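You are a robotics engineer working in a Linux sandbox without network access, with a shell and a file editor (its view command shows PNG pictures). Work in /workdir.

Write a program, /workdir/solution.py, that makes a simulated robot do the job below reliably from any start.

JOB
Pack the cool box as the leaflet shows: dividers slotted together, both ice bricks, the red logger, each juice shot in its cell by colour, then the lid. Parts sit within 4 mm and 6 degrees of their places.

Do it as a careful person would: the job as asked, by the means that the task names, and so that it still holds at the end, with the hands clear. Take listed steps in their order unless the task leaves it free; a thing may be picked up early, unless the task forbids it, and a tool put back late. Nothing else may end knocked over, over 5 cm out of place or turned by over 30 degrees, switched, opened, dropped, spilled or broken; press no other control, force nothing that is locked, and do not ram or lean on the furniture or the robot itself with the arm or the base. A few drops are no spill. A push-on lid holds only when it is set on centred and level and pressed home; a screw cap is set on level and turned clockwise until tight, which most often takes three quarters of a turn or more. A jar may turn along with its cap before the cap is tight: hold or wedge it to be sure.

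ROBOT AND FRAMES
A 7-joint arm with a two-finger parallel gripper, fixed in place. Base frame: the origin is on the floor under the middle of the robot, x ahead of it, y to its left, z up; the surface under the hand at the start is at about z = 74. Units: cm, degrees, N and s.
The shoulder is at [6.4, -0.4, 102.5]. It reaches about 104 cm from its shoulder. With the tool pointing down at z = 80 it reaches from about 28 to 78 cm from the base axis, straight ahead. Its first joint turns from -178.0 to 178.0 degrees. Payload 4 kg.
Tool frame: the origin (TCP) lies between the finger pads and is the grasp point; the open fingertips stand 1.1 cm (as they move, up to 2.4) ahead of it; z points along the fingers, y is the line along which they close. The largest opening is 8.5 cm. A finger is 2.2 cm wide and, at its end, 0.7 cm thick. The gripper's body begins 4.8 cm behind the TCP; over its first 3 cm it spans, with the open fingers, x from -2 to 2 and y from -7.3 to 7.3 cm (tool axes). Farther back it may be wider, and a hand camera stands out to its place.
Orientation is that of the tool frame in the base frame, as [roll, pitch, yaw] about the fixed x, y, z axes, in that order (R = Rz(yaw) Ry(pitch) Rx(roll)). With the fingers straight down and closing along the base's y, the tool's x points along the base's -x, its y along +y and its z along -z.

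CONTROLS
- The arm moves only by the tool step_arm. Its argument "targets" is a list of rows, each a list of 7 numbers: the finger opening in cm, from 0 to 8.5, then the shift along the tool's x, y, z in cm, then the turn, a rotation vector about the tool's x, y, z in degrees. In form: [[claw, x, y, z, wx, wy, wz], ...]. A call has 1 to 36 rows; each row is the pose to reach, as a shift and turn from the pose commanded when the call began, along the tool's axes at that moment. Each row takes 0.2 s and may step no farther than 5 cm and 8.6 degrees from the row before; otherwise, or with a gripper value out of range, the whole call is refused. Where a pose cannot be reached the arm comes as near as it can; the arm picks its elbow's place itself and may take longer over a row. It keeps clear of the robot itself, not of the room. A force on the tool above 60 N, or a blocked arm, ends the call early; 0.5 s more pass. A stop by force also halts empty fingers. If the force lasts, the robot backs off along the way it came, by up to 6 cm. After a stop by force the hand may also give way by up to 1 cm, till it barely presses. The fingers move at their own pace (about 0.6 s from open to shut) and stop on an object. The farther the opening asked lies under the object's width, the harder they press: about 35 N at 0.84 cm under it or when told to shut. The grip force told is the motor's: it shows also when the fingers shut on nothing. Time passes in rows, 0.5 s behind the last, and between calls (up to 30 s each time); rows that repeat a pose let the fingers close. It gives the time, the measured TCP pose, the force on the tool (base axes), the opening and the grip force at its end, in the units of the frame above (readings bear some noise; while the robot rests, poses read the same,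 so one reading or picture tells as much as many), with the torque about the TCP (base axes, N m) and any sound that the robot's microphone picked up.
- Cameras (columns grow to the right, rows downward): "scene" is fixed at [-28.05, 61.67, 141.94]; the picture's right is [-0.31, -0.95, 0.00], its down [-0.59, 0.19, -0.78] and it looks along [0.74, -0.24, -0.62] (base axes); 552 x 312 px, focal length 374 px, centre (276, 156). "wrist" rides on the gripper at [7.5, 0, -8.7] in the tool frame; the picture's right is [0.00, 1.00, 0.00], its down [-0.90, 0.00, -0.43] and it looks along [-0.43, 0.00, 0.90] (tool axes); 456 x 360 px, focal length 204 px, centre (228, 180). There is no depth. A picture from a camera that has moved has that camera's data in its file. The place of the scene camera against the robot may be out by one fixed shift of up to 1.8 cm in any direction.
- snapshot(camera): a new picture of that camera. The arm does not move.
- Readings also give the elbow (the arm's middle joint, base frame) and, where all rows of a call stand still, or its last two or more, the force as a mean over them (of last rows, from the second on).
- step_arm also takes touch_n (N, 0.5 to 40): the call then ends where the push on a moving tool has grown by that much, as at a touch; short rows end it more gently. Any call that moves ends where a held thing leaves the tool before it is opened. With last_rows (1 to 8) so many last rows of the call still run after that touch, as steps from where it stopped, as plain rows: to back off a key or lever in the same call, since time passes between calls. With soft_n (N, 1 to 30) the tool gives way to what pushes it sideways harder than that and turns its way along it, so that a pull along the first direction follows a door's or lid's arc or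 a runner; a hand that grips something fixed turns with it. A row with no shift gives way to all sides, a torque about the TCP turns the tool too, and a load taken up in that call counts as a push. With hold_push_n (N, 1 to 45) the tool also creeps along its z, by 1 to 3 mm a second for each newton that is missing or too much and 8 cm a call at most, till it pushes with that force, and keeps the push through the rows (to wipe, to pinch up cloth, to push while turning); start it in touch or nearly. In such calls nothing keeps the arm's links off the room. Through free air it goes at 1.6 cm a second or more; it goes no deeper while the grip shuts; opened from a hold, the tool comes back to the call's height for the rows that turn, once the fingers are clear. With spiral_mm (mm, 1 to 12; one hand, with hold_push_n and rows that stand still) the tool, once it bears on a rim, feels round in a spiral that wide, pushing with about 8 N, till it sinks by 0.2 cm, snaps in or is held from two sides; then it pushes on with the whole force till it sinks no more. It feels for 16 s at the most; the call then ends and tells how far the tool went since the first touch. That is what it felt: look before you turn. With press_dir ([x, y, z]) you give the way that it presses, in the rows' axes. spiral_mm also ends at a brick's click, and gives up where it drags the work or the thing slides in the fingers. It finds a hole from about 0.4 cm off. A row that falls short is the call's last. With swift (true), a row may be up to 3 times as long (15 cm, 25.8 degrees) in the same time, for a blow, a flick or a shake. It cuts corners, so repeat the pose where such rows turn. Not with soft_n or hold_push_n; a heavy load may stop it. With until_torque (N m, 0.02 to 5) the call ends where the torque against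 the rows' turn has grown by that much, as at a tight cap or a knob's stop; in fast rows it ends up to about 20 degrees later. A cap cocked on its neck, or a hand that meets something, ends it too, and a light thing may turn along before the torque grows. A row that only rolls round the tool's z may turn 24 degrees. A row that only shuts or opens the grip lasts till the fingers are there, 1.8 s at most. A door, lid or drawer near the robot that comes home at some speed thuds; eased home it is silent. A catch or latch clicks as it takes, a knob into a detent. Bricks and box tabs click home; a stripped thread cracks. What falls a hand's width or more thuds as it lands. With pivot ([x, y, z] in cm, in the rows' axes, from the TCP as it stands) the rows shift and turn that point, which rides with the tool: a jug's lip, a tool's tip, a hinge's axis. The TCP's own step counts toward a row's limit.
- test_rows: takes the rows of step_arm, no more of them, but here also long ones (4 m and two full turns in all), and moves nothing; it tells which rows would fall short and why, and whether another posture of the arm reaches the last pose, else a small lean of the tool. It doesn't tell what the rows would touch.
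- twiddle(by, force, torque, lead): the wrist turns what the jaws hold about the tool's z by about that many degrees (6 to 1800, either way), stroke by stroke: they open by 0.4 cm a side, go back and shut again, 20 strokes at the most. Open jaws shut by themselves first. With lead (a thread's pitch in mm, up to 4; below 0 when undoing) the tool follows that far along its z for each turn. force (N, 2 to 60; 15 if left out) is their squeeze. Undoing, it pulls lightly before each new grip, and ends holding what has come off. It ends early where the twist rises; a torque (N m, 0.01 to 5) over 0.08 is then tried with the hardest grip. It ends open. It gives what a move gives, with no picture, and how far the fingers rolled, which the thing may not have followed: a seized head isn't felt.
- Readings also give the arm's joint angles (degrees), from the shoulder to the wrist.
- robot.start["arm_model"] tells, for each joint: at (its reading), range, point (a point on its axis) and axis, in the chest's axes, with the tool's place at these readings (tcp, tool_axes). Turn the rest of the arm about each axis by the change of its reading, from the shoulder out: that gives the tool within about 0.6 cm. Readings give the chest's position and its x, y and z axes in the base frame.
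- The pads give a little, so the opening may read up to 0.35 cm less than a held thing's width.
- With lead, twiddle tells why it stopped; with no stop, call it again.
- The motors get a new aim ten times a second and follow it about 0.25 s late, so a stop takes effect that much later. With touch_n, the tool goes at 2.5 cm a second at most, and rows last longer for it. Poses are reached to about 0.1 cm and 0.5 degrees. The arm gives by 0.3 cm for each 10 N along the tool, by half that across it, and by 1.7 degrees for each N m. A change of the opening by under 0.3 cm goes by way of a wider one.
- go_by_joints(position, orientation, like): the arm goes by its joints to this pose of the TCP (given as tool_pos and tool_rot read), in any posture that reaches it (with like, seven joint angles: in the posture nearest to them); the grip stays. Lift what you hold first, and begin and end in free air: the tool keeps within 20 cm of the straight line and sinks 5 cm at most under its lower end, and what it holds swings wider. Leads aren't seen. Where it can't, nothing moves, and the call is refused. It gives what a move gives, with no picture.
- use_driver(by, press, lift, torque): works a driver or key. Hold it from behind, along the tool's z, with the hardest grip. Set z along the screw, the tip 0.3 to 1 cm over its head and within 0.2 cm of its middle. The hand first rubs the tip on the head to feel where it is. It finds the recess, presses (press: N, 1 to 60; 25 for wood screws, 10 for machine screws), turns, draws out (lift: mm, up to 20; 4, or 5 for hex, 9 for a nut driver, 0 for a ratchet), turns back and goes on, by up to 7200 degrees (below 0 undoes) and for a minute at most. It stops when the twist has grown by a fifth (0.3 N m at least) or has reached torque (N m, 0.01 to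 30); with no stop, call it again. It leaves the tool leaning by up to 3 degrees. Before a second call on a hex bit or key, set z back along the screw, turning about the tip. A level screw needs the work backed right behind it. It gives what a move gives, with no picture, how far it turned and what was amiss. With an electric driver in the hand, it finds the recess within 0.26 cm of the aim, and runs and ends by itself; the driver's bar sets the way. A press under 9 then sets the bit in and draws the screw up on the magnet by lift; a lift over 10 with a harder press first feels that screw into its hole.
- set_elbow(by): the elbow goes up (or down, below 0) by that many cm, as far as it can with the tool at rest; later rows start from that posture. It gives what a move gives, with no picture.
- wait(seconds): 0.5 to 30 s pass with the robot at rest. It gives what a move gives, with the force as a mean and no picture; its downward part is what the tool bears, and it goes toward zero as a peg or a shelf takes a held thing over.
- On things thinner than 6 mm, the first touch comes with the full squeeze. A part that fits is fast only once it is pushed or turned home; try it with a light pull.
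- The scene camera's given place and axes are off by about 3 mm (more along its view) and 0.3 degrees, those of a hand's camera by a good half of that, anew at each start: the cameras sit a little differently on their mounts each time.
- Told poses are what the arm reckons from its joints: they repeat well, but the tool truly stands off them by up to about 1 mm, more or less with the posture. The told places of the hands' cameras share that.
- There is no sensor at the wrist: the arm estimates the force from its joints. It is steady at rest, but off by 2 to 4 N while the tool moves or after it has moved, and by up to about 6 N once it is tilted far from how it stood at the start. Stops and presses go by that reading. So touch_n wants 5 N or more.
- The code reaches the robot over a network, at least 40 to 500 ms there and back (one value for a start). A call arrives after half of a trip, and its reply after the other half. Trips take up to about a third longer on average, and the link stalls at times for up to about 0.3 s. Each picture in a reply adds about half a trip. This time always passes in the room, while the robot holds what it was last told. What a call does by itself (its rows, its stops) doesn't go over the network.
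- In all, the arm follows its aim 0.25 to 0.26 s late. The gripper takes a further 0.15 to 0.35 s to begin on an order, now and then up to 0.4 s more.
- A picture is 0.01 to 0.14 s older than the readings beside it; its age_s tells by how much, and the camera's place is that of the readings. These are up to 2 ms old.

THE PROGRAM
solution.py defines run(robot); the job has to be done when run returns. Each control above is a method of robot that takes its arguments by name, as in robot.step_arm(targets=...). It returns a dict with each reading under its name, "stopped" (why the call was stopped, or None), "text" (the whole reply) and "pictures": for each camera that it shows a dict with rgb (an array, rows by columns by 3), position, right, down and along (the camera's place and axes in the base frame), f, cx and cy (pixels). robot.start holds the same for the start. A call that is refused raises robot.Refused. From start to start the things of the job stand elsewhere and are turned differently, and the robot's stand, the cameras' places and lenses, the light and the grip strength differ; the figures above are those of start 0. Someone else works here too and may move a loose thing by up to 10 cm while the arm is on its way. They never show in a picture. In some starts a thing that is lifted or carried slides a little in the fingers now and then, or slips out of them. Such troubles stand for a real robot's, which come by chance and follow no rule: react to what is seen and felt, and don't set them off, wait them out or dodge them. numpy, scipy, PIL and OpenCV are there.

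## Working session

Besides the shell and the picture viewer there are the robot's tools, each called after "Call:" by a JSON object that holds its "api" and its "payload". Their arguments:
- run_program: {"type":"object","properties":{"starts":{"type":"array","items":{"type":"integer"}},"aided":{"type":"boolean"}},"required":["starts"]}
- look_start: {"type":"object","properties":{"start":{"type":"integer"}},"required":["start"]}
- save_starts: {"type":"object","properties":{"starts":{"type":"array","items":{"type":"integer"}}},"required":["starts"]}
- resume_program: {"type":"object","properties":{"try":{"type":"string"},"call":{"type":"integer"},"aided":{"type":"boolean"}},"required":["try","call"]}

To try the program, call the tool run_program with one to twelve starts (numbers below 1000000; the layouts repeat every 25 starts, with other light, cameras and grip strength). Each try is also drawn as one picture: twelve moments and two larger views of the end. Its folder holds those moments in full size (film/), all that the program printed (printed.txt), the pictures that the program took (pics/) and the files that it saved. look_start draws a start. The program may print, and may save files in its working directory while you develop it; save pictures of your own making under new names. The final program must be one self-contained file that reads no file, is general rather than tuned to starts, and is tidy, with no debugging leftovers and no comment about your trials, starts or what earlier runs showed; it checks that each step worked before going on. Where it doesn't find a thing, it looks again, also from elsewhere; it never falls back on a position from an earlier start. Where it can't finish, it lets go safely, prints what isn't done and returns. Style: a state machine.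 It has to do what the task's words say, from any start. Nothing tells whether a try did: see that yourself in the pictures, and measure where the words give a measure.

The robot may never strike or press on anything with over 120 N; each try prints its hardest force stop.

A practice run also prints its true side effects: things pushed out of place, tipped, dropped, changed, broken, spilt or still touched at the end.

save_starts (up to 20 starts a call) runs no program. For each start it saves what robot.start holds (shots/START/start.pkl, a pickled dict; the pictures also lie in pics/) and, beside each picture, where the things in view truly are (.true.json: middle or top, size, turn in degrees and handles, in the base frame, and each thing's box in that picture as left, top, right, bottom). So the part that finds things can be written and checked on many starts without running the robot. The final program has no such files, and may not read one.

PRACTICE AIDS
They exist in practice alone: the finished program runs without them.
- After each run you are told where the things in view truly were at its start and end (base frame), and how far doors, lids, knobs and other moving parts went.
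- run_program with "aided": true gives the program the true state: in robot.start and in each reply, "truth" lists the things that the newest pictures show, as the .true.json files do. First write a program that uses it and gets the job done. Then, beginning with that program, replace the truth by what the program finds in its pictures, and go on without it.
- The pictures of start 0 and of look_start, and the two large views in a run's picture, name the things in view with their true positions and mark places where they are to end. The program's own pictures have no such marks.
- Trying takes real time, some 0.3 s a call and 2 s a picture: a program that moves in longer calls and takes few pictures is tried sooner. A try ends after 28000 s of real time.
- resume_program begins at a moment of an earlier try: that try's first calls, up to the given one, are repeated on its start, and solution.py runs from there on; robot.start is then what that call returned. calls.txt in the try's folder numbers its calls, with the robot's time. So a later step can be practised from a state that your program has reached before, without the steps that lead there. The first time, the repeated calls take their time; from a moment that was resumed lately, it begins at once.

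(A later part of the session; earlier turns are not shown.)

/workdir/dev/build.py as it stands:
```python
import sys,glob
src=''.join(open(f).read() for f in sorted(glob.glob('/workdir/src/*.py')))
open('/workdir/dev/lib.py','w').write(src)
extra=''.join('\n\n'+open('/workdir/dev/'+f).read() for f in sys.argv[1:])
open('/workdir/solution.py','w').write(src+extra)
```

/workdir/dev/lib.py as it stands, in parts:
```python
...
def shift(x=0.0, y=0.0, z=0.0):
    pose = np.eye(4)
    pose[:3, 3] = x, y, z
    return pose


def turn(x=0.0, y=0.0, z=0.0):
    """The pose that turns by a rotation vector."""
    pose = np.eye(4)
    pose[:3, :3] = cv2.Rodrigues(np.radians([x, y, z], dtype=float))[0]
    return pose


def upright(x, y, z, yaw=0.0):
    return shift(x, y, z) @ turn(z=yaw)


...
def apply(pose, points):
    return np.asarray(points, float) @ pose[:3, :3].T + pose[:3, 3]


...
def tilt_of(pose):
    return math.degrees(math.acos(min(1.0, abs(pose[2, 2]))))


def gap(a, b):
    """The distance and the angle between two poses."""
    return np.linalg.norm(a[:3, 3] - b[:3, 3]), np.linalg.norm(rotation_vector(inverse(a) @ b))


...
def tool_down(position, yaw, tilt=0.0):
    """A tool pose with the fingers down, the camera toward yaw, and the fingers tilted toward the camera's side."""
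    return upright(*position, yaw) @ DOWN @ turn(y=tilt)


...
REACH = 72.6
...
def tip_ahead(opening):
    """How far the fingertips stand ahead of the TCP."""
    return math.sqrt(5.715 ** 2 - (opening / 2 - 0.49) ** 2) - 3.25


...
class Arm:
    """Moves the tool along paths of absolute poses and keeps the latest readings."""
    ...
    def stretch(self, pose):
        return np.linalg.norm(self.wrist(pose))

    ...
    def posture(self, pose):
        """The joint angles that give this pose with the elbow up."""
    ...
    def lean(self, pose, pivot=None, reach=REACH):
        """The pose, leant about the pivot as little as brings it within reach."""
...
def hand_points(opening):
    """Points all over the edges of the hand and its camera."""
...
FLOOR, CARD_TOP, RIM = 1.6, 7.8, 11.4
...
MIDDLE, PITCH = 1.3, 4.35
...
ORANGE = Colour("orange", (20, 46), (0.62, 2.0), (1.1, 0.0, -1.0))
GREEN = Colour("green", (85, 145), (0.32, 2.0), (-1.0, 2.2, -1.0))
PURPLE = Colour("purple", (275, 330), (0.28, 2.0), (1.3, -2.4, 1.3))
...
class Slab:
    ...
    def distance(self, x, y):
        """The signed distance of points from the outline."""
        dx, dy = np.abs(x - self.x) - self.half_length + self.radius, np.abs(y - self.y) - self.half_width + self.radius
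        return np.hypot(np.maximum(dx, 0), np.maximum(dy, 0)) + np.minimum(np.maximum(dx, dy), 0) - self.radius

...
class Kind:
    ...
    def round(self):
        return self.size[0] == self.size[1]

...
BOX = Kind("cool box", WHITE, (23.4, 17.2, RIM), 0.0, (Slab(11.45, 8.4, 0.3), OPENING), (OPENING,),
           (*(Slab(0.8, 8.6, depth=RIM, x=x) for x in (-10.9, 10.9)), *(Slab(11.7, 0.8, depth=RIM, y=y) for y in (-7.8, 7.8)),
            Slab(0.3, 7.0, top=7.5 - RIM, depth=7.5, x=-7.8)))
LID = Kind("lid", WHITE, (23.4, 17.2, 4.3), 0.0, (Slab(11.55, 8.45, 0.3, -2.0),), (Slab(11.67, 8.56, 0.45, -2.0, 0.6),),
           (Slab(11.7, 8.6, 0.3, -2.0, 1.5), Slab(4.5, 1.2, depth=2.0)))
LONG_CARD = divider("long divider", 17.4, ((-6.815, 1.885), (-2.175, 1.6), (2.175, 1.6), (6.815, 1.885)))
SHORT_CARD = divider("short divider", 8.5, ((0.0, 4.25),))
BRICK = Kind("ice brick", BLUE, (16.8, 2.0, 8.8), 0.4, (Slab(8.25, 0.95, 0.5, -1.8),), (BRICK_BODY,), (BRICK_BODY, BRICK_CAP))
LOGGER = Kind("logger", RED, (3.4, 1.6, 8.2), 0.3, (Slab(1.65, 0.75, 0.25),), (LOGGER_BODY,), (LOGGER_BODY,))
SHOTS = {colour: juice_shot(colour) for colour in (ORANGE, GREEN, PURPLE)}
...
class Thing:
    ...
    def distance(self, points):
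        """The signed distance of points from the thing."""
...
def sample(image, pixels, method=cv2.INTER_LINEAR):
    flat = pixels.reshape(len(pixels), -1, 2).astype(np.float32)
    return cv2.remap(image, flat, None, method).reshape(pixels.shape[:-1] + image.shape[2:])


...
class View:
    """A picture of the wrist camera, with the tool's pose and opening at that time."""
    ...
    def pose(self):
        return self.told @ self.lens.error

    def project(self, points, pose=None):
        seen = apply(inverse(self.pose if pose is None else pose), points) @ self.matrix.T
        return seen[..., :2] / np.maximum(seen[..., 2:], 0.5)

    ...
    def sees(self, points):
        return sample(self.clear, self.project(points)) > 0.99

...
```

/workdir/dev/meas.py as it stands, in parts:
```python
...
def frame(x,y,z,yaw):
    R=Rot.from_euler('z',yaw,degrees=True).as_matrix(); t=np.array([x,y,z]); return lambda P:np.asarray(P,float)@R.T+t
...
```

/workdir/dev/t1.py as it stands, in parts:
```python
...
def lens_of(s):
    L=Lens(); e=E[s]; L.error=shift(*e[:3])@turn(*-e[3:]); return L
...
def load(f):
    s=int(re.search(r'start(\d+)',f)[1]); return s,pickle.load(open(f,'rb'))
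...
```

```bash
cd /workdir && cat dev/x2.py && cat dev/t1.py dev/t2.py dev/t4.py dev/t7.py dev/sh.py
```

```text
import pickle,time
np.set_printoptions(precision=2,suppress=True,linewidth=160)
SIZE=dict(long=(17.4,.3,6.2),short=(8.5,.3,6.2),brick=(16.8,2,8.8),logger=(3.4,1.6,8.2),shot=(3.8,3.8,8.5),lid=(23.4,17.2,4.3))
def kind_of(n):
    for k in('long','short','brick','logger','shot','lid','box'):
        if k in n: return k
def run(robot):
    a=Arm(robot); recs=[]; log=open('log.txt','w'); things=[]
    def P(*x): print(*x,file=log,flush=True)
    def merge(tr):
        for t in tr:
            if not any(u['name']==t['name'] and np.linalg.norm(np.subtract(u['centre'],t['centre']))<1.5 for u in things): things.append(t)
    def snap(name,**k):
        r=robot.snapshot(camera='wrist'); recs.append(dict(name=name,pic=r['pictures']['wrist'],pose=a.pose,aim=a.aim,width=a.width,opening=a.opening,truth=r['truth'],**k)); return r['truth']
    def look(name,c,yaw,tilt=25.5):
        g=tool_down([0,0,0],yaw,tilt); g=shift(*(np.array(c)-g[:3,:3]@[7.5,0,-8.63]))@g; g=a.lean(g)
        if not (a.cramped() and a.unwind(g)): a.move(g,OPEN)
        return snap(name)
    def pol(az,r,z): return [a.shoulder[0]+r*math.cos(math.radians(az)),r*math.sin(math.radians(az)),z]
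    merge(robot.start['truth'])
    b=[t for t in things if 'box' in t['name']][0]; az=heading(np.array(b['centre'])-a.shoulder)
    for k,d in enumerate((0,-40,35)): merge(look(f'survey{k}',pol(az+d,52,124),az+d))
    B=upright(*b['centre'][:2],74,b['yaw'])
    import sys; sys.path.insert(0,'/workdir/dev'); import meas
    def fitbox(vs,p0):
        def model(p):
            F=meas.frame(p[0],p[1],85.4,p[2]); return [F(s) for s in meas.rect(-10.085,10.085,-6.985,6.985,0)],p[3:]
        return meas.efit(model,p0,[meas.V(r['pic']) for r in vs],rng=(4,3,2,1.5),prior=lambda p:p[3:]*1.0)
    y=az+wrap(b['yaw']-az,180); bc=np.array(b['centre'])*[1,1,0]
    look('box0',bc+[0,0,106],y,20);look('box1',bc+[0,0,106],y+90,20);look('box2',bc+[0,0,106],y-90,20)
    p=fitbox(recs,[*bc[:2],b['yaw'],0,0,0,0,0,0]); P(p,b); B=upright(p[0],p[1],74,p[2])
    def take(n):
        c=[t for t in things if n in t['name']]
        if not c: return None
        t=min(c,key=lambda t:np.linalg.norm(np.array(t['centre'])-a.shoulder)); things.remove(t); return t
    def job(n,x,y,yaw,gx,gy,psis,tilts,depth,w,wide,flips=(0,180),short_of=0,ok=lambda T:True,again=None):
        t=again or take(n)
        if t is None: P('MISSING',n); return
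        k=kind_of(t['name']); h=SIZE[k][2]; tip=tip_ahead(w)
        O=upright(*t['centre'][:2],t['foot_top_z'][1],t['yaw']); best=None
        for ps,ti,fl,sx,sy in itertools.product(psis,tilts,flips,(1,-1),(1,-1)):
            G=shift(gx*sx,gy*sy,-depth)@turn(z=ps)@DOWN@turn(y=ti)@shift(z=-tip)
            D=B@upright(x,y,(1.6 if k!='lid' else 10.2)+h,yaw+fl)
            if not ok(inverse(B)@D@G): continue
            c=abs(ti-(12 if k in('shot','long','lid') else 0))*.05
            for Q,wq in((O@G,1),(shift(z=88+h-O[2,3])@O@G,.3),(D@G,1),(shift(z=88+h-D[2,3])@D@G,.3)):
                c+=wq*max(0,a.stretch(Q)-72.3)+max(0,abs(a.roll(Q))-135)+abs(a.roll(Q))*.002+max(0,25-a.posture(Q)[5])
            if best is None or c<best[0]: best=c,G,D,(ps,ti,fl,sx,sy)
        c,G,D,ch=best; P('==',n,round(c,2),ch,t['centre'],t['yaw'])
        def at(Q): return a.lean(Q@G,apply(Q,[0,0,-h]))
        pre=a.lean(shift(z=depth+4)@O@G)
        up=a.aim.copy(); up[2,3]=max(up[2,3],94); a.move(up,OPEN); hi=pre.copy(); hi[2,3]=max(hi[2,3],92); a.move(hi); a.move(pre)
        tr=snap(k+'_pre',O=O,G=G); tt=[u for u in tr if u['name']==t['name']]
        if tt:
            u=min(tt,key=lambda u:np.linalg.norm(np.subtract(u['centre'],t['centre'])))
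            if np.linalg.norm(np.subtract(u['centre'],t['centre']))>.3:
                print('MOVED',t['name'],t['centre'],t['yaw'],u['centre'],u['yaw'],a.reply['t'])
                if not again: return job(n,x,y,yaw,gx,gy,psis,tilts,depth,w,wide,flips,short_of,ok,u)
        if k in('brick','shot'): merge([u for u in tr if 'shot' in u['name'] and np.abs(apply(inverse(B),u['centre'])[:2]/[12,9]).max()>1 and np.linalg.norm(np.subtract(u['centre'],t['centre']))>2])
        a.grip(wide); a.move(O@G,step=2,touch_n=12); P('down',a.stopped,a.force,gap(a.pose,O@G))
        a.grip(0); P('grip',a.width,a.reply['finger_force'],a.force); snap(k+'_grip',O=O,G=G)
        a.follow([at(shift(z=z)@O) for z in np.r_[.5,1.5,np.linspace(3,88+h-O[2,3],4)]]); P('lift',a.stopped,a.width)
        a.move(at(shift(z=88+h-D[2,3])@D)); P('carry',a.stopped,a.width)
        a.move(at(shift(z=86+h-D[2,3])@D)); tr=snap(k+'_hover',O=O,G=G,D=D,B=B)
        H=a.pose@inverse(G); tt=[apply(inverse(H),u['centre'])+[0,0,h/2] for u in tr if u['name']==t['name']]; q=min(tt,key=np.linalg.norm) if tt else np.ones(3)*99; P('inhand',q)
        if np.linalg.norm(q)>.22 or abs(a.width-w)>.3: print('INHAND',n,q,a.width,a.reply['t'])
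        for u in tr:
            if 'box' in u['name'] and np.linalg.norm(u['centre'][:2]-B[:2,3])>.25: print('BOXMOVED',n,u['centre'],u['yaw'],B[:2,3],yaw_of(B))
        zs=np.arange(86+h-D[2,3]-1,short_of+.2,-1.0)
        okk=a.follow([at(shift(z=z)@D) for z in [*zs,short_of+.1]],touch_n=8)
        P('lower',a.stopped,a.force,'left',(inverse(D)@a.pose@inverse(G))[:3,3],a.width); snap(k+'_low',O=O,G=G,D=D,B=B)
        if a.stopped: print('STOP',n,a.stopped,(inverse(D)@a.pose@inverse(G))[:3,3])
        if k=='lid':
            a.follow([a.aim]*8,hold_push_n=30); P('press',a.reply['text'],(inverse(D)@a.pose@inverse(G))[:3,3])
        a.grip(w+.7); a.move(shift(z=7)@a.aim,step=2); P('off',a.stopped)
        tr=look(k+'_after',bc+[0,0,104],swing_and_yaw(a.aim)[1],20)
        for u in tr:
            q=apply(inverse(B),u['centre'])
            if abs(q[0])<12 and abs(q[1])<9 and (u['name']==t['name'] or 'box' in u['name']): P('   ',u['name'],q,round(wrap(u['yaw']-yaw_of(B),180),1),u['tilt'])
        P('t',a.reply['t'])
    try:
        job('long',1.3,0,0,0,0,(0,180),range(0,26,5),2.2,.3,2.4)
        for x in(1.3,5.65,-3.05): job('short',x,0,90,2.2,0,(0,180),(0,5,10),1.8,.3,2.4)
        for y in(5.88,-5.88): job('brick',1.3,y,0,0,.35,(90,-90),range(0,21,5),1.2,1.7,4.5,ok=lambda T:abs(T[1,3])<5.8)
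        job('logger',-9.1,0,90,0,.55,(90,-90),range(0,21,5),1.6,3.4,6,ok=lambda T:T[0,3]>-9)
        for i,row in enumerate((('purple','orange','orange','purple'),('orange','green','green','orange'))):
            for j,n in enumerate(row): job(n,1.3+(j-1.5)*4.35,2.3-4.6*i,0,0,0,range(0,360,15),range(0,26,5),1.3,2.7,4.6,flips=range(0,360,15),ok=lambda T:abs(T[1,1])>.98)
        job('lid',0,0,0,0,0,(0,180),range(0,26,5),1.6,2.2,6)
    finally:
        pickle.dump(dict(start=robot.start,recs=recs),open('data.pkl','wb'))
from lib import *
import pickle,glob,re,time,sys
np.set_printoptions(precision=2,suppress=True,linewidth=160)
_,E,_,_=pickle.load(open('cal.pkl','rb'))
def lens_of(s):
    L=Lens(); e=E[s]; L.error=shift(*e[:3])@turn(*-e[3:]); return L
KINDS={'cool box':(BOX,1),'lid':(LID,1),'long':(LONG_CARD,1),'short':(SHORT_CARD,3),'brick':(BRICK,2),'logger':(LOGGER,1),'orange':(SHOTS[ORANGE],4),'green':(SHOTS[GREEN],2),'purple':(SHOTS[PURPLE],2)}
def truths(d,recs):
    T=[]
    for r in [d['start']]+recs:
        for t in r['truth']:
            if not any(u['name']==t['name'] and np.linalg.norm(np.subtract(u['centre'],t['centre']))<1.5 for u in T): T.append(t)
    return T
def load(f):
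    s=int(re.search(r'start(\d+)',f)[1]); return s,pickle.load(open(f,'rb'))
FILES=[f for f in sorted(glob.glob('../runs/00[89]*/data.pkl'))+['../runs/010_start24/data.pkl'] if '008_start21' not in f]
if __name__=='__main__':
  for f in FILES:
    s,d=load(f); L=lens_of(s); rs=[r for r in d['recs'] if 'survey' in r['name']]; vs=[View(L,r['pic'],r['pose'],r['width']) for r in rs]; L.balance(vs); T=truths(d,d['recs'][:14] if '010' not in f else rs)
    print(s,L.white,end=' '); t0=time.time(); c=np.array([t for t in T if 'cool box' in t['name']][0]['centre'])
    for n,(k,m) in KINDS.items():
        F=search(vs,k,c,50,.25,most=m+1); tt=[t for t in T if n in t['name'] and 'leaf' not in t['name']]
        print(n[:3],*[f"{x.score:.2f}"[1:]+('' if min(np.linalg.norm(x.place[:2]-t['centre'][:2]) for t in tt)<.7 else '*') for x in F],end=' | ')
    print(round(time.time()-t0))
from t1 import *
K=dict(long=LONG_CARD,short=SHORT_CARD,brick=BRICK,logger=LOGGER,shot=SHOTS[ORANGE],lid=LID)
def zoom(v,c,half,sc,polys=(),dots=(),txt='',gamma=.7):
    x0,y0=np.round(np.array(c)-half).astype(int); M=np.array([[sc,0,(-x0+.5)*sc-.5],[0,sc,(-y0+.5)*sc-.5]],float); n=int(2*half*sc)
    im=cv2.warpAffine((255*(v.rgb[:,:,::-1]/255)**gamma).astype('u1'),M,(n,n),flags=cv2.INTER_CUBIC)
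    for p in polys: cv2.polylines(im,[np.round((p@M[:,:2].T+M[:,2])*16).astype('i4')],True,(0,255,0),1,cv2.LINE_AA,4)
    for p,col in dots:
        for u in p: cv2.circle(im,tuple(np.round((u@M[:,:2].T+M[:,2])*16).astype(int)),20,col,-1,cv2.LINE_AA,4)
    cv2.putText(im,txt,(3,14),0,.5,(0,255,255),1); return im
def hull(v,P): u=v.project(P).astype('f'); return cv2.convexHull(u)[:,0]
def grid(ims,cols):
    ims=list(ims)
    while len(ims)%cols: ims.append(ims[0]*0)
    cv2.imwrite('/workdir/view/a.png',np.vstack([np.hstack(ims[i:i+cols]) for i in range(0,len(ims),cols)]))
if __name__=='__main__':
    s,d=load('../runs/011_start7/data.pkl'); L=lens_of(s); ims=[]
    for i,half,sc in((27,130,1.8),(28,130,1.8),(37,58.5,4),(38,58.5,4),(47,58.5,4),(48,58.5,4),(77,130,1.8),(46,58.5,4)):
        r=d['recs'][i]; v=View(L,r['pic'],r['pose'],r['width']); k=K[r['name'].split('_')[0]]; O=r['O'] if 'hover' not in r['name'] else r['pose']@inverse(r['G'])
        ims.append(zoom(v,v.project(apply(O,[0,0,-2])),half,sc,[hull(v,apply(O,slab_corners(x))) for x in k.solids],txt=r['name']))
    for i in(6,8,28,38):
        r=d['recs'][i]; v=View(L,r['pic'],r['pose'],r['width'])
        ims.append(zoom(v,[117,243],117,2,[hull(v,apply(v.tool,x)) for x in hand_solids(v.opening)],txt=r['name'],gamma=.5))
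    grid(ims,4)
from t2 import *
COL=dict(orange=ORANGE,green=GREEN,purple=PURPLE)
def calibrated(d):
    L=Lens(); rs=[r for r in d['recs'] if r['name'][:3] in('sur','box')]; vs=[View(L,r['pic'],r['pose'],r['width']) for r in rs]; L.balance(vs[:3])
    b=[t for t in d['start']['truth'] if 'cool box' in t['name']][0]
    calibrate(L,vs[:3]); B=search(vs[:3],BOX,np.array(b['centre']),3,.25)[0]; return L,calibrate(L,vs,B)
if __name__=='__main__':
  for f in ['../runs/010_start24/data.pkl']+sorted(glob.glob('../runs/011*/data.pkl')):
    s,d=load(f); L,B=calibrated(d); print(s)
    for i,r in enumerate(d['recs']):
        k,_,st=r['name'].partition('_')
        if st!='pre' or 'grip' not in d['recs'][i+1]['name'] or (k=='shot' and i>58): continue
        O=r['O']; u=[t for t in r['truth'] if k in t['name'] and np.linalg.norm(t['centre'][:2]-O[:2,3])<1]
        if not u: continue
        kind=K[k] if k!='shot' else SHOTS[COL[u[0]['name'].split()[0]]]
        v=View(L,r['pic'],r['pose'],r['width']); t0=time.time(); F=search([v],kind,O[:3,3],6,.125,most=5); t1=time.time()-t0
        x=min(F,key=lambda x:np.linalg.norm(x.place-O[:3,3])); y=fit([v],x,[1,1,.001,0,0,5]); z=fit([v],x,[1,1,.4,0,0,5])
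        def df(x): return np.r_[upright(0,0,0,-swing_and_yaw(r['pose'])[1])[:3,:3]@(x.place-O[:3,3]),wrap(yaw_of(x.pose)-yaw_of(O),180)*(not kind.round)]
        print(f'{k:7s}',df(x),df(y),df(z),f'{y.score:.2f} {z.score:.2f}',F.index(x),np.array([q.score for q in F[:3]]),round(t1,1))
from t4 import *
import dataclasses
def inhand(v,kind,H,G):
    O=v.tool@H; frame=v.tool@shift(z=tip_ahead(v.opening)-.7); frame[:3,:3]=O[:3,:3]@upright(0,0,0,swing_and_yaw(G)[1])[:3,:3]
    sp=[.15,.04,.3,.4,3,3 if kind is BRICK else .4]; C=kind.contours+kind.held
    a=fit([v],Thing(kind,O),sp,frame,contours=C); b=fit([v],Thing(kind,O),np.array(sp)*2,frame,(16,10,6,4,2.5,1.5,1.5),contours=C)
    return frame,a,b
if __name__=='__main__':
  ims=[]
  for f in sorted(glob.glob('../runs/011*/data.pkl'))[::2]:
    s,d=load(f); L,B=calibrated(d); print(s)
    for i,r in enumerate(d['recs']):
        k,_,st=r['name'].partition('_')
        if st!='hover' or (k=='shot' and i>58): continue
        G=r['G']; O=r['pose']@inverse(G); u=[t for t in r['truth'] if k in t['name'] and np.linalg.norm(t['centre']-O[:3,3])<5]
        if not u: continue
        kind=K[k] if k!='shot' else SHOTS[COL[u[0]['name'].split()[0]]]; u=u[0]
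        v=View(L,r['pic'],r['pose'],r['width']); fr,a,b=inhand(v,kind,inverse(G),G)
        def df(x): return np.r_[fr[:3,:3].T@(apply(x.pose,[0,0,-kind.height/2])-u['centre']),(fr[:3,:3].T@rotation_vector(x.pose@inverse(O)))[1:]]
        v.hide(apply(a.pose,kind.corners)); bx=fit([v],B,[.3,.3,0,0,0,1]); tb=[t for t in r['truth'] if 'cool box' in t['name']]
        print(f'{k:7s}',df(Thing(kind,O))[:3],df(a),df(b),f'{a.score:.2f} {b.score:.2f} box {bx.score:.2f}',bx.place[:2]-tb[0]['centre'][:2] if tb else '')
        if s==7 and i in(8,13,28,38,43,48,53,78):
            v=View(L,r['pic'],r['pose'],r['width']); m=match_contours(v,blur(v.channel(kind.colour),.6),kind.contours+kind.held,a.pose,1.5); h=58.5 if k in('shot','logger') else 156
            ims.append(zoom(v,v.project(apply(a.pose,[0,0,-2])),h,234/h,dots=[(m.edges,(0,255,0))],txt=k))
  grid(ims,4)
import sys,pickle,cv2,numpy as np,re
# sh.py run regex cols scale [max] [skip]
d=pickle.load(open(f'/workdir/runs/{sys.argv[1]}/data.pkl','rb')); cols=int(sys.argv[3]); sc=float(sys.argv[4]); ims=[]
for i,r in enumerate(d['recs']):
    if re.search(sys.argv[2],f"{i}:{r['name']}"):
        im=cv2.resize(r['pic']['rgb'][:,:,::-1],None,fx=sc,fy=sc,interpolation=cv2.INTER_CUBIC if sc>1 else cv2.INTER_AREA).copy(); cv2.putText(im,f"{i}:{r['name']}",(5,15),0,.5,(0,255,255),1); ims.append(im)
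k=int(sys.argv[6]) if len(sys.argv)>6 else 0
ims=ims[k:k+(int(sys.argv[5]) if len(sys.argv)>5 else 16)]
while len(ims)%cols: ims.append(ims[0]*0)
cv2.imwrite('/workdir/view/a.png',np.vstack([np.hstack(ims[i:i+cols]) for i in range(0,len(ims),cols)]))
```

View /workdir/start0/pics/000_scene.png

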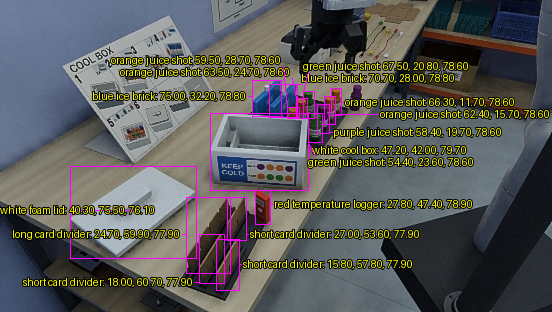

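View /workdir/start0/pics/000_wrist.png

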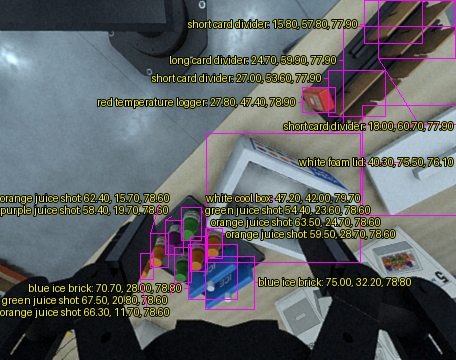

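```bash
cd /workdir && cat dev/r1.py; ls shots/0 shots/0/pics; python3 -c "
import json
d=json.load(open('shots/0/pics/000_scene.true.json'))
print(type(d)); 
T=d if isinstance(d,list) else d
print(json.dumps(T)[:1500])
"; ls runs; cat runs/011_start7/printed.txt | head -30; sed -n 1,60p runs/011_start14/log.txt
```

```text
from lib import *
import pickle,json,glob
class R: pass
for s in range(25):
    r=R(); r.start=pickle.load(open(f'/workdir/shots/{s}/start.pkl','rb')); a=Arm(r); T={}
    for t in json.load(open(glob.glob(f'/workdir/shots/{s}/pics/*scene.true.json')[0]))['things']: T.setdefault(t['name'],[]).append(t)
    b=T['white cool box'][0]; B=upright(*b['centre'][:2],74,b['yaw'])
    def need(x,y,z,F=B):
        p=F@tool_down([x,y,z],0); return tilt_of(a.lean(p,p[:3,3]+[0,0,-2.4],72.9))
    az=heading(B[:3,3]-a.shoulder)
    def pk(n): return ' '.join(f"{need(0,0,t['foot_top_z'][1]+1,upright(*t['centre'][:2],0)):2.0f}/{wrap(t['yaw']-heading(np.array(t['centre'])-a.shoulder),180):3.0f}" for t in T.get(n,[]))
    print(f"{s:2d} r{np.linalg.norm((B[:3,3]-a.shoulder)[:2]):5.1f} y{wrap(b['yaw']-az):5.0f} long{need(1.3,0,14):3.0f} short",[round(min(need(1.3+k*4.35,y,11) for y in(-2.5,2.5))) for k in(-1,0,1)],'brick',[round(need(1.3,y,12.5)) for y in(-5.9,5.9)],'log',round(need(-9,0,12)),'shot',round(max(need(x,y,20.5) for x in(-5.2,7.8) for y in (-2.3,2.3))),'lid',round(need(0,0,16)),'| lid',pk('white foam lid'),'br',pk('blue ice brick'),'lg',pk('red temperature logger'),'L',pk('long card divider'))
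shots/0:
pics
start.pkl

shots/0/pics:
000_scene.json
000_scene.png
000_scene.true.json
000_wrist.json
000_wrist.png
000_wrist.true.json
<class 'dict'>
{"time_s": 0.0, "things": [{"name": "white cool box", "centre": [47.2, 42.0, 79.7], "size": [23.4, 17.2, 11.4], "yaw": -114.0, "tilt": 0, "foot_top_z": [74.0, 85.4], "box": [210, 113, 308, 190]}, {"name": "white foam lid", "centre": [40.3, 75.5, 76.1], "size": [23.4, 17.2, 4.3], "yaw": -53.0, "tilt": 0, "foot_top_z": [74.0, 78.3], "box": [70, 166, 196, 258]}, {"name": "long card divider", "centre": [24.7, 59.9, 77.9], "size": [17.4, 0.3, 6.2], "yaw": -38.0, "tilt": 0, "foot_top_z": [74.8, 81.0], "box": [186, 197, 230, 273]}, {"name": "short card divider", "centre": [18.0, 60.7, 77.9], "size": [8.5, 0.3, 6.2], "yaw": -38.0, "tilt": 0, "foot_top_z": [74.8, 81.0], "box": [199, 234, 224, 283]}, {"name": "short card divider", "centre": [27.0, 53.6, 77.9], "size": [8.5, 0.3, 6.2], "yaw": -38.0, "tilt": 0, "foot_top_z": [74.8, 81.0], "box": [227, 197, 246, 240]}, {"name": "short card divider", "centre": [15.8, 57.8, 77.9], "size": [8.5, 0.3, 6.2], "yaw": -38.0, "tilt": 0, "foot_top_z": [74.8, 81.0], "box": [216, 239, 239, 290]}, {"name": "red temperature logger", "centre": [27.8, 47.4, 78.9], "size": [3.4, 1.6, 8.2], "yaw": 32.0, "tilt": 0, "foot_top_z": [74.8, 83.0], "box": [255, 190, 270, 224]}, {"name": "blue ice brick", "centre": [70.7, 28.0, 78.8], "size": [16.8, 2.0, 8.8], "yaw": -45.0, "tilt": 0, "foot_top_z": [74.4, 83.2], "box": [269, 84, 297, 117]}, {"name": "blue ice brick", "centre": [75.0, 32.2, 78.8], "size": [16.8, 2.0, 8.8], "yaw": -45.0, "tilt": 0, "foot_top_z": [74
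002_start1
004_start0
005_start0
008_start1
008_start14
008_start21
009_start10
009_start11
009_start16
009_start18
009_start21
009_start24
009_start4
009_start7
010_start24
011_start14
011_start4
011_start7
012_start4
013_start4
014_start4
015_start4
INHAND logger [ 0.12   0.18  -0.233] 3.44 240.6
STOP lid stopped in row 2: the force on the tool changed by as much as was asked; the commanded pose now lies on the row's line, as far along as the tool got [ 0.042 -0.033  0.569]
[58.469 50.455 46.47  -0.029  0.048  0.115  0.011 -0.065  0.032] {'name': 'white cool box', 'centre': [58.4, 50.4, 79.7], 'size': [23.4, 17.2, 11.4], 'yaw': 46.0, 'tilt': 0, 'foot_top_z': [74.0, 85.4]}
== long 0.39 (180, 10, 180, 1, 1) [22.7, 57.7, 77.9] -41.0
down None [-1.2  1.1  0.4] (np.float64(0.07363989613182226), np.float64(0.1285575123620775))
grip 0.28 33.3 [-2.1  0.2 -0.1]
lift None 0.28
carry None 0.28
inhand [ 0.016 -0.043 -0.082]
lower None [-0.4  0.2  0.3] left [-0.03  -0.002  0.112] 0.28
off None
    white cool box [-0.087  0.012  5.7  ] 0.5 0
    long card divider [1.258 0.048 4.7  ] 0.5 0
t 62.9
== short 4.77 (180, 0, 180, -1, 1) [24.7, 51.3, 77.9] -41.0
down None [ 0.   1.  -0.6] (np.float64(0.13510374899057442), np.float64(0.10000000000000783))
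grip 0.28 33.5 [ 0.3  2.4 -0.3]
lift None 0.28
carry None 0.28
inhand [-0.119 -0.096 -0.016]
lower stopped in row 11: the force on the tool changed by as much as was asked; the commanded pose now lies on the row's line, as far along as the tool got [ 0.1  0.6 -2.3] left [-0.059 -0.431  0.677] 0.28
off None
    white cool box [-0.297  0.088  5.7  ] 0.5 0
    short card divider [0.979 0.197 4.7  ] -89.5 1
t 93.9
== short 10.27 (180, 0, 180, -1, 1) [13.7, 56.0, 77.9] -41.0
down None [-2.5  0.1  0.6] (np.float64(0.20250293891948767), np.float64(0.4123105133080172))
grip 0.28 34.0 [-0.8  2.9 -0.4]
lift None 0.28
carry None 0.28
inhand [-0.162 -0.059 -0.299]
lower stopped in row 10: the force on the tool changed by as much as was asked; the commanded pose now lies on the row's line, as far along as the tool got [ 0.   0.3 -1. ] left [ 0.058 -1.06   1.763] 0.28
off None
    white cool box [-0.58   0.096  5.7  ] 0.5 0
    short card divider [0.624 0.135 4.7  ] -89.5 0
    short card divider [4.937 0.095 4.7  ] -89.5 1
t 126.4
== short 0.95 (180, 0, 180, -1, 1) [16.0, 58.7, 77.9] -41.0
down None [-3.5  1.2  0.1] (np.float64(0.29062168690179113), np.float64(0.316227729893653))
grip 0.28 33.6 [ 0.1  1.4 -0.8]
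lift None 0.28
carry None 0.28
inhand [-0.112  0.024 -0.128]
lower stopped in row 9: the force on the tool changed by as much as was asked; the commanded pose now lies on the row's line, as far along as the tool got [-3.   0.4 -0.3] left [0.037 0.    3.251] 0.28
off None
    white cool box [-0.58   0.096  5.7  ] 0.5 0
    short card divider [-3.125  0.161  7.7  ] -89.5 0
    short card divider [0.624 0.135 4.7  ] -89.5 0
    short card divider [5.01  0.164 4.7  ] -89.5 1
t 156.9
== brick 5.8 (90, 5, 0, 1, -1) [71.2, 27.8, 78.8] -44.0
down None [-0.1  0.6 -1. ] (np.float64(0.20845972197026746), np.float64(0.5404715694703545))
grip 1.68 39.1 [1.  0.  1.6]
lift None 1.68
carry None 1.68
inhand [-0.017  0.018 -0.395]
lower None [-0.8  1.7  3.3] left [-0.653  0.049  0.483] 1.68
off None
    white cool box [-0.225  0.157  5.7  ] 1.5 0
    blue ice brick [0.635 6.077 6.   ] 2.5 0
t 188.6
== brick 5.91 (90, 20, 180, 1, 1) [75.4, 32.1, 78.8] -44.0
```

```bash
cd /workdir && python3 dev/sh.py 011_start7 'box|after' 4 0.85 16
```

```text
(no output)
```

View /workdir/view/a.png

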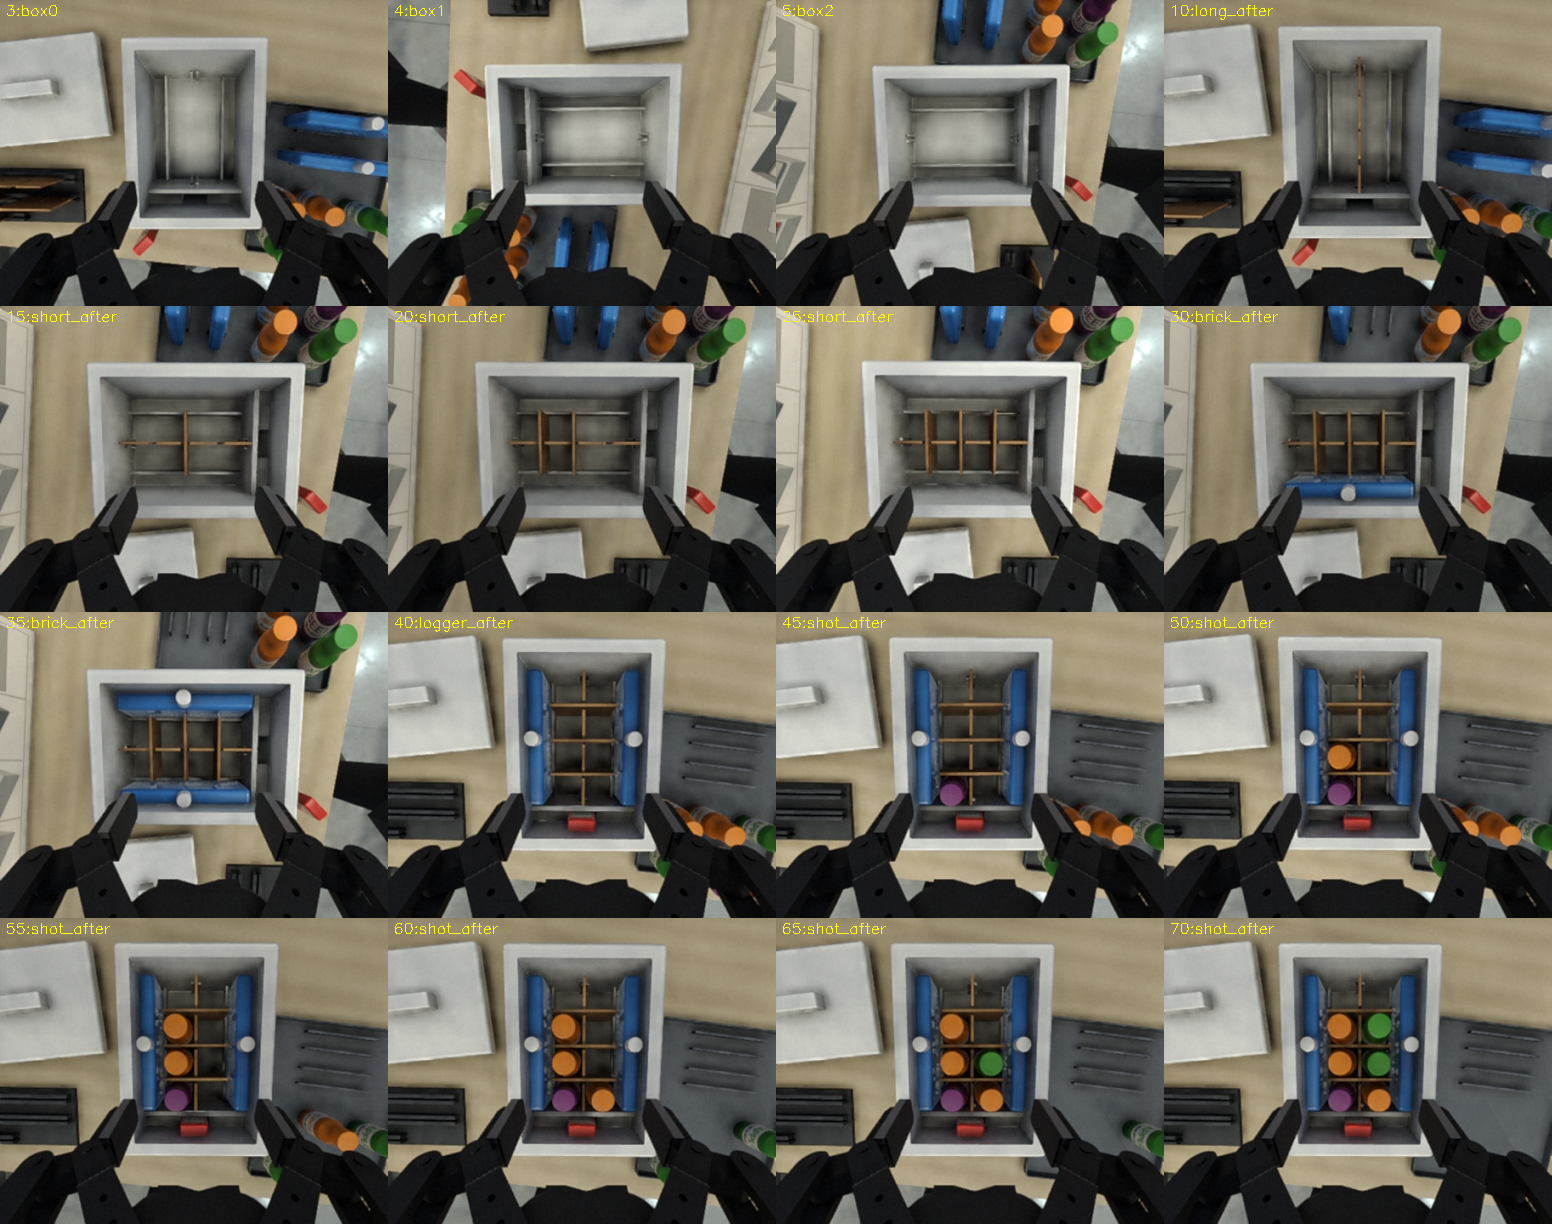

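```bash
cd /workdir && cat > src/f_plan.py <<'EOF'


# ------------------------------------------------------------------ the packing list

@dataclass(frozen=True, eq=False)
class Step:
    """One part of the job: how the thing is held, and the way into its place. Places are in the box's frame."""
    kind: Kind
    place: np.ndarray
    width: float       # of the thing between the fingers
    opening: float     # with which the fingers come down on it
    grasps: list       # (cost, pose of the tool in the thing's frame)
    route: tuple       # (x, y, z) of the thing from its place, from over the rim down
    gate: float        # the height of the narrowest passage, about which the thing may lean
    nudges: tuple      # (x, y, yaw) by which it is tried again where it catches


def grasps(width, depth, yaws, tilts, offsets=((0.0, 0.0),), best_tilt=0.0):
    return [(0.04 * abs(tilt - best_tilt) + 0.1 * math.hypot(x, y),
             shift(x, y, -depth) @ tool_down([0, 0, 0], yaw, tilt) @ shift(z=-tip_ahead(width)))
            for x, y in offsets for yaw in yaws for tilt in tilts]


def on_floor(kind, x, y, yaw=0.0):
    return upright(x, y, FLOOR + kind.height - RIM, yaw)


def around(x, y, yaw):
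    """Small offsets to all sides, the least first."""
    ring = [offset for sign in (1, -1) for offset in ((sign * x, 0, 0), (0, sign * y, 0), (0, 0, sign * yaw)) if any(offset)]
    return ((0, 0, 0), (0, 0, 0), *ring, *(tuple(2 * value for value in offset) for offset in ring))


def packing_list():
    over = RIM - FLOOR + 1.0
    steps = [Step(LONG_CARD, on_floor(LONG_CARD, MIDDLE, 0.0), 0.3, 2.0,
                  grasps(0.3, 2.2, (0, 180), range(0, 26, 5), best_tilt=10),
                  ((-0.6, 0, over), (-0.6, 0, 8.0), (0.15, 0, 7.0), (0.1, 0, 4.8), (0.1, 0, 0)), 4.0, around(0, 0.12, 0.7))]
    for x in (MIDDLE, MIDDLE + PITCH, MIDDLE - PITCH):
        steps.append(Step(SHORT_CARD, on_floor(SHORT_CARD, x, 0.0, 90.0), 0.3, 2.0,
                          grasps(0.3, 1.8, (0, 180), range(0, 16, 5), ((2.2, 0), (-2.2, 0))),
                          ((0, 0, over), (0, 0, 7.0), (0, 0, 0)), 5.9, around(0.2, 0.2, 0)))
    for side in (1, -1):
        inward = -0.3 * side
        steps.append(Step(BRICK, on_floor(BRICK, MIDDLE, 5.88 * side), 1.7, 3.4,
                          grasps(1.7, 1.2, (90, -90), range(-5, 21, 5), ((0, -0.35 * side),)),
                          ((0, inward, over), (0, inward, 8.0), (0, inward / 2, 6.5), (0, 0, 2.8), (0, 0, 0)), 2.0,
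                          around(0.25, 0.15, 1.0)))
    steps.append(Step(LOGGER, on_floor(LOGGER, -9.1, 0.0, 90.0), 3.4, 4.8,
                      grasps(3.4, 1.6, (90, -90), range(0, 21, 5), ((0, -0.55),)),
                      ((0.5, 0, over), (0.5, 0, 8.0), (0, 0, 6.7), (0, 0, 0)), 5.9, around(0.15, 0.2, 0)))
    rows = {2.25: (PURPLE, ORANGE, ORANGE, PURPLE), -2.25: (ORANGE, GREEN, GREEN, ORANGE)}
    for y, colours in rows.items():
        for x, colour in zip((-6.6, -PITCH / 2, PITCH / 2, 6.6), colours):
            across = [(cost + 0.5, pose) for cost, pose in grasps(2.72, 1.4, (0, 180), range(0, 26, 5), best_tilt=10)]
            along = grasps(2.72, 1.4, (90, -90), range(0, 26, 5), best_tilt=10) if abs(x) < PITCH else []
            steps.append(Step(SHOTS[colour], on_floor(SHOTS[colour], MIDDLE + x, y), 2.72, 4.4, across + along,
                              ((-0.03 * x, 0, over), (-0.03 * x, 0, 9.0), (0, 0, 7.0), (0, 0, 0)), 6.2, around(0.15, 0.15, 0)))
    steps.append(Step(LID, shift(z=3.55), 2.4, 4.4,
                      grasps(2.4, 1.5, (0, 180), range(0, 46, 5), ((0, 0), (1.5, 0), (-1.5, 0), (3, 0), (-3, 0)), best_tilt=10),
                      ((0, 0, 3.0), (0, 0, 1.6), (0, 0, 0)), 0.0, around(0.25, 0.25, 1.5)))
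    return steps


def strain(arm, pose):
    """How badly a pose of the tool suits the arm."""
    roll = abs(arm.roll(pose))
    return (max(0.0, arm.stretch(pose) - REACH + 0.3) + max(0.0, roll - 135.0) + 0.002 * roll
            + max(0.0, 25.0 - arm.posture(pose)[5]))


def crowding(pose, opening, things):
    """How much too near the hand comes to the things."""
    points = apply(pose, hand_points(opening))
    near = [thing for thing in things if np.linalg.norm(thing.place - pose[:3, 3]) < 30.0]
    return max(0.0, 0.7 - min((thing.distance(points).min() for thing in near), default=9.0))


def choose_grasp(arm, step, thing, box, others):
    """The turn of the thing's frame and the grasp that suit the arm best at both ends and leave the hand room."""
    place = box.pose @ step.place
    options = []
    for cost, grasp in step.grasps:
        cost += strain(arm, place @ grasp) + 0.3 * strain(arm, place @ shift(z=step.route[0][2]) @ grasp)
        for yaw in range(0, 360, 15 if thing.kind.round else 180):
            pick = thing.pose @ turn(z=yaw) @ grasp
            options.append((cost + strain(arm, pick) + 0.3 * strain(arm, shift(z=8.0) @ pick), yaw, grasp))
    best = (math.inf,)
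    for cost, yaw, grasp in sorted(options, key=lambda option: option[0]):
        if cost >= best[0]:
            break
        cost += 10.0 * crowding(thing.pose @ turn(z=yaw) @ grasp, step.opening, others)
        best = min(best, (cost, yaw, grasp), key=lambda option: option[0])
    return best
EOF
python3 dev/build.py && cd dev && cat > p1.py <<'EOF'
from lib import *
import pickle,json,glob,time
np.set_printoptions(precision=1,suppress=True,linewidth=200)
class R: pass
NAMES={'cool box':BOX,'lid':LID,'long':LONG_CARD,'short':SHORT_CARD,'brick':BRICK,'logger':LOGGER,'orange':SHOTS[ORANGE],'green':SHOTS[GREEN],'purple':SHOTS[PURPLE]}
def kind_named(n):
    for k,v in NAMES.items():
        if k in n and 'leaf' not in n: return v
def layout(s):
    T=[];leaf=None
    for f in [g for k in(0,25,50) for g in glob.glob(f'/workdir/shots/{s+k}/pics/*.true.json')][:2]:
        for t in json.load(open(f))['things']:
            k=kind_named(t['name'])
            if k is None: leaf=t; continue
            x=Thing(k,upright(*t['centre'][:2],t['foot_top_z'][1],t['yaw']))
            if not any(u.kind is k and np.linalg.norm(u.place-x.place)<1 for u in T): T.append(x)
    r=R(); r.start=pickle.load(open(f'/workdir/shots/{s}/start.pkl','rb'))
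    return Arm(r),T,leaf
if __name__=='__main__':
  steps=packing_list()
  for s in range(25):
    a,T,leaf=layout(s); box=[t for t in T if t.kind is BOX][0]; out=[]; t0=time.time()
    for st in steps:
        c=[t for t in T if t.kind is st.kind]
        if not c: continue
        th=c[0]; T.remove(th); cost,yaw,G=choose_grasp(a,st,th,box,T); P=th.pose@turn(z=yaw)@G; D=box.pose@st.place@G
        def need(Q): return gap(Q,a.lean(Q,apply(Q,[0,0,2.4]),72.9))[1]
        cr=crowding(P,st.opening,T); n=need(P),need(shift(z=st.gate)@D),need(D)
        if max(n)>1 or cr>0.05 or max(abs(a.roll(P)),abs(a.roll(D)))>136: out.append(f"{st.kind.name[:3]} t{tilt_of(G):.0f} {n[0]:.0f}/{n[1]:.0f}/{n[2]:.0f}"+(f" cr{cr:.1f}" if cr else '')+(f" roll{a.roll(P):.0f},{a.roll(D):.0f}" if max(abs(a.roll(P)),abs(a.roll(D)))>136 else ''))
    print(s,round(time.time()-t0,1),leaf and leaf['name'],' | '.join(out))
EOF
python3 p1.py
```

```text
0 1.9 None lid t45 3/0/0
1 1.8 None 
2 1.8 None sho t0 0/6/4
3 1.7 None sho t10 0/2/0 | lid t25 6/0/0
4 1.8 None 
5 1.5 None 
6 2.2 None 
7 2.1 None log t15 0/0/0 cr0.4
8 1.7 None 
9 1.8 None sho t0 0/4/2
10 1.7 None sho t15 0/2/0 | sho t15 0/10/8 | ice t20 0/2/1 | ice t20 0/2/1 | lid t30 5/0/0
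11 1.8 None 
12 1.9 None log t10 0/0/0 cr0.3
13 1.9 None sho t5 0/7/5 | lid t30 5/0/0
14 1.9 None sho t0 0/5/3 | sho t0 0/12/11 | ice t5 0/5/4 | ice t15 0/5/4 | lid t10 4/0/0
15 1.8 None 
16 1.7 None sho t5 0/3/1 | lid t25 4/0/0
17 1.7 None sho t15 0/4/2
18 1.5 None 
19 1.6 None 
20 1.6 None sho t0 0/2/0 | sho t0 0/9/7 | ice t15 0/1/1 | ice t15 0/2/1
21 1.7 None 
22 1.6 None 
23 1.6 grey cold tray 
24 1.6 None log t10 0/0/0 cr0.5
```

```bash
cd /workdir/dev && cat > t8.py <<'EOF'
from t4 import *
def pocket(views,box):
    def level(xs,ys,z,side):
        P=apply(box.pose@turn(z=side),[[(x,y,z-RIM) for x in xs for y in ys]])
        vals=[np.log(sample(v.rgb.mean(axis=2),v.project(P))[v.sees(P)]+5) for v in views]
        return np.concatenate(vals).mean()
    return [level([-7.8],np.linspace(-1.5,1.5,7),7.5,s)-level([-9.0,-8.8,-8.6],np.linspace(-1.2,1.2,5),6.6,s) for s in(0,180)],[level([-9.0,-8.8,-8.6],[-3.5,-3,-2.5,2.5,3,3.5],6.6,s)-level([-9.0,-8.8,-8.6],np.linspace(-1.2,1.2,5),6.6,s) for s in(0,180)]
for f in FILES+sorted(glob.glob('../runs/011*/data.pkl')):
    s,d=load(f); L=lens_of(s); rs=[r for r in d['recs'] if r['name'][:3] in('box',)]
    b=[t for t in d['start']['truth'] if 'cool box' in t['name']][0]; B=Thing(BOX,upright(*b['centre'][:2],85.4,b['yaw']))
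    vs=[View(L,r['pic'],r['pose'],r['width']) for r in rs]
    print(s,len(vs),np.array(pocket(vs,B)).ravel(),[np.array(pocket([v],B)[0]) for v in vs[:3]])
EOF
python3 t8.py 2>&1 | grep -v Warn
```

```text
1 5 [1.02 0.11 0.73 0.04] [array([0.86, 0.26], dtype=float32), array([1.42, 0.17], dtype=float32), array([1.44, 0.22], dtype=float32)]
14 5 [1.98 0.06 1.09 0.07] [array([ 3.02, -0.1 ], dtype=float32), array([1.92, 0.06], dtype=float32), array([2.11, 0.1 ], dtype=float32)]
10 5 [1.77 0.02 0.9  0.05] [array([ 2.71, -0.15], dtype=float32), array([1.42, 0.21], dtype=float32), array([ 1.53, -0.13], dtype=float32)]
11 5 [1.87 0.11 0.93 0.06] [array([ 2.55, -0.09], dtype=float32), array([1.95, 0.2 ], dtype=float32), array([1.79, 0.27], dtype=float32)]
16 5 [1.75 0.08 0.91 0.06] [array([ 2.71, -0.11], dtype=float32), array([1.41, 0.24], dtype=float32), array([1.77, 0.18], dtype=float32)]
18 5 [ 1.41  0.07  0.95 -0.02] [array([ 2.03, -0.17], dtype=float32), array([1.26, 0.21], dtype=float32), array([1.15, 0.16], dtype=float32)]
21 5 [1.57 0.07 0.65 0.02] [array([ 2.13, -0.11], dtype=float32), array([1.37, 0.09], dtype=float32), array([1.55, 0.23], dtype=float32)]
24 5 [1.87 0.1  0.88 0.06] [array([ 2.86, -0.12], dtype=float32), array([1.66, 0.26], dtype=float32), array([1.88, 0.23], dtype=float32)]
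4 5 [ 1.05  0.1   0.61 -0.05] [array([0.88, 0.09], dtype=float32), array([1.2 , 0.17], dtype=float32), array([1.45, 0.14], dtype=float32)]
7 5 [1.56 0.08 0.8  0.02] [array([ 2.19, -0.09], dtype=float32), array([1.34, 0.1 ], dtype=float32), array([1.35, 0.18], dtype=float32)]
24 3 [1.84 0.25 0.78 0.09] [array([1.87, 0.3 ], dtype=float32), array([1.74, 0.24], dtype=float32), array([1.93, 0.22], dtype=float32)]
14 3 [2.14 0.15 1.14 0.09] [array([2.44, 0.21], dtype=float32), array([1.92, 0.07], dtype=float32), array([2.06, 0.17], dtype=float32)]
4 3 [1.4  0.21 0.85 0.02] [array([1.18, 0.13], dtype=float32), array([1.62, 0.33], dtype=float32), array([1.41, 0.17], dtype=float32)]
7 3 [1.63 0.18 0.68 0.04] [array([2.22, 0.19], dtype=float32), array([1.26, 0.21], dtype=float32), array([1.41, 0.15], dtype=float32)]
```

```bash
cd /workdir && ls runs/011_start7 runs/011_start7/pics | head -30; ls runs/011_start7/pics | wc -l; head -c 700 runs/011_start7/calls.txt; du -sh runs; df -h . | tail -1; cat runs/011_start7/pics/$(ls runs/011_start7/pics | grep json | head -3 | tail -1); python3 -c "
import pickle
d=pickle.load(open('runs/011_start7/data.pkl','rb')); print({k:(v if k!='rgb' else v.shape) for k,v in d['recs'][0]['pic'].items()}); print(d['start'].keys())"
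```

```text
runs/011_start7:
calls.txt
data.pkl
film
film.png
log.txt
pics
printed.txt
solution.py

runs/011_start7/pics:
000_scene.json
000_scene.png
000_wrist.json
000_wrist.png
002_wrist.json
002_wrist.png
005_wrist.json
005_wrist.png
007_wrist.json
007_wrist.png
010_wrist.json
010_wrist.png
012_wrist.json
012_wrist.png
016_wrist.json
016_wrist.png
022_wrist.json
022_wrist.png
027_wrist.json
166
1 4.6 s step_arm
2 4.8 s snapshot
3 7.8 s step_arm
4 8.0 s snapshot
5 12.1 s step_arm
6 12.3 s snapshot
7 15.4 s step_arm
8 15.6 s snapshot
9 19.2 s step_arm
10 19.4 s snapshot
11 24.4 s step_arm
12 26.1 s step_arm
13 26.2 s snapshot
14 27.7 s step_arm
15 32.6 s step_arm
16 34.3 s step_arm
17 35.6 s step_arm
18 35.8 s snapshot
19 37.4 s step_arm
20 40.5 s step_arm
21 42.0 s step_arm
22 42.2 s snapshot
23 44.2 s step_arm
24 47.5 s step_arm
25 48.6 s step_arm
26 48.8 s snapshot
27 53.8 s step_arm
28 54.0 s snapshot
29 55.4 s step_arm
30 57.1 s step_arm
31 58.9 s step_arm
32 59.1 s snapshot
33 60.3 s step_arm
34 63.9 s step_arm
35 65.2 s step_arm
36 65.4 s snapshot
37 67.2 s step_arm
38 70.2 s 484M	runs
/dev/vda        252G  2.0G   80G   3% /
{"position": [43.74, 35.77, 124.01], "right": [0.6854, -0.7281, 0.0044], "down": [-0.7281, -0.6854, 0.0063], "along": [-0.0015, -0.0075, -1.0], "f": 204.1, "cx": 228.0, "cy": 180.0, "age_s": 0.03}{'position': array([ 43.74,  35.77, 124.01]), 'right': array([ 0.6854, -0.7281,  0.0044]), 'down': array([-0.7281, -0.6854,  0.0063]), 'along': array([-0.0015, -0.0075, -1.    ]), 'f': 204.1, 'cx': 228.0, 'cy': 180.0, 'age_s': 0.03, 'rgb': (360, 456, 3)}
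dict_keys(['stopped', 'text', 't', 'tool_pos', 'tool_rot', 'force', 'ft_torque', 'grip_width', 'finger_force', 'joint angles', 'elbow', 'chest position', 'chest axes', 'truth', 'pictures', 'arm_model'])
```

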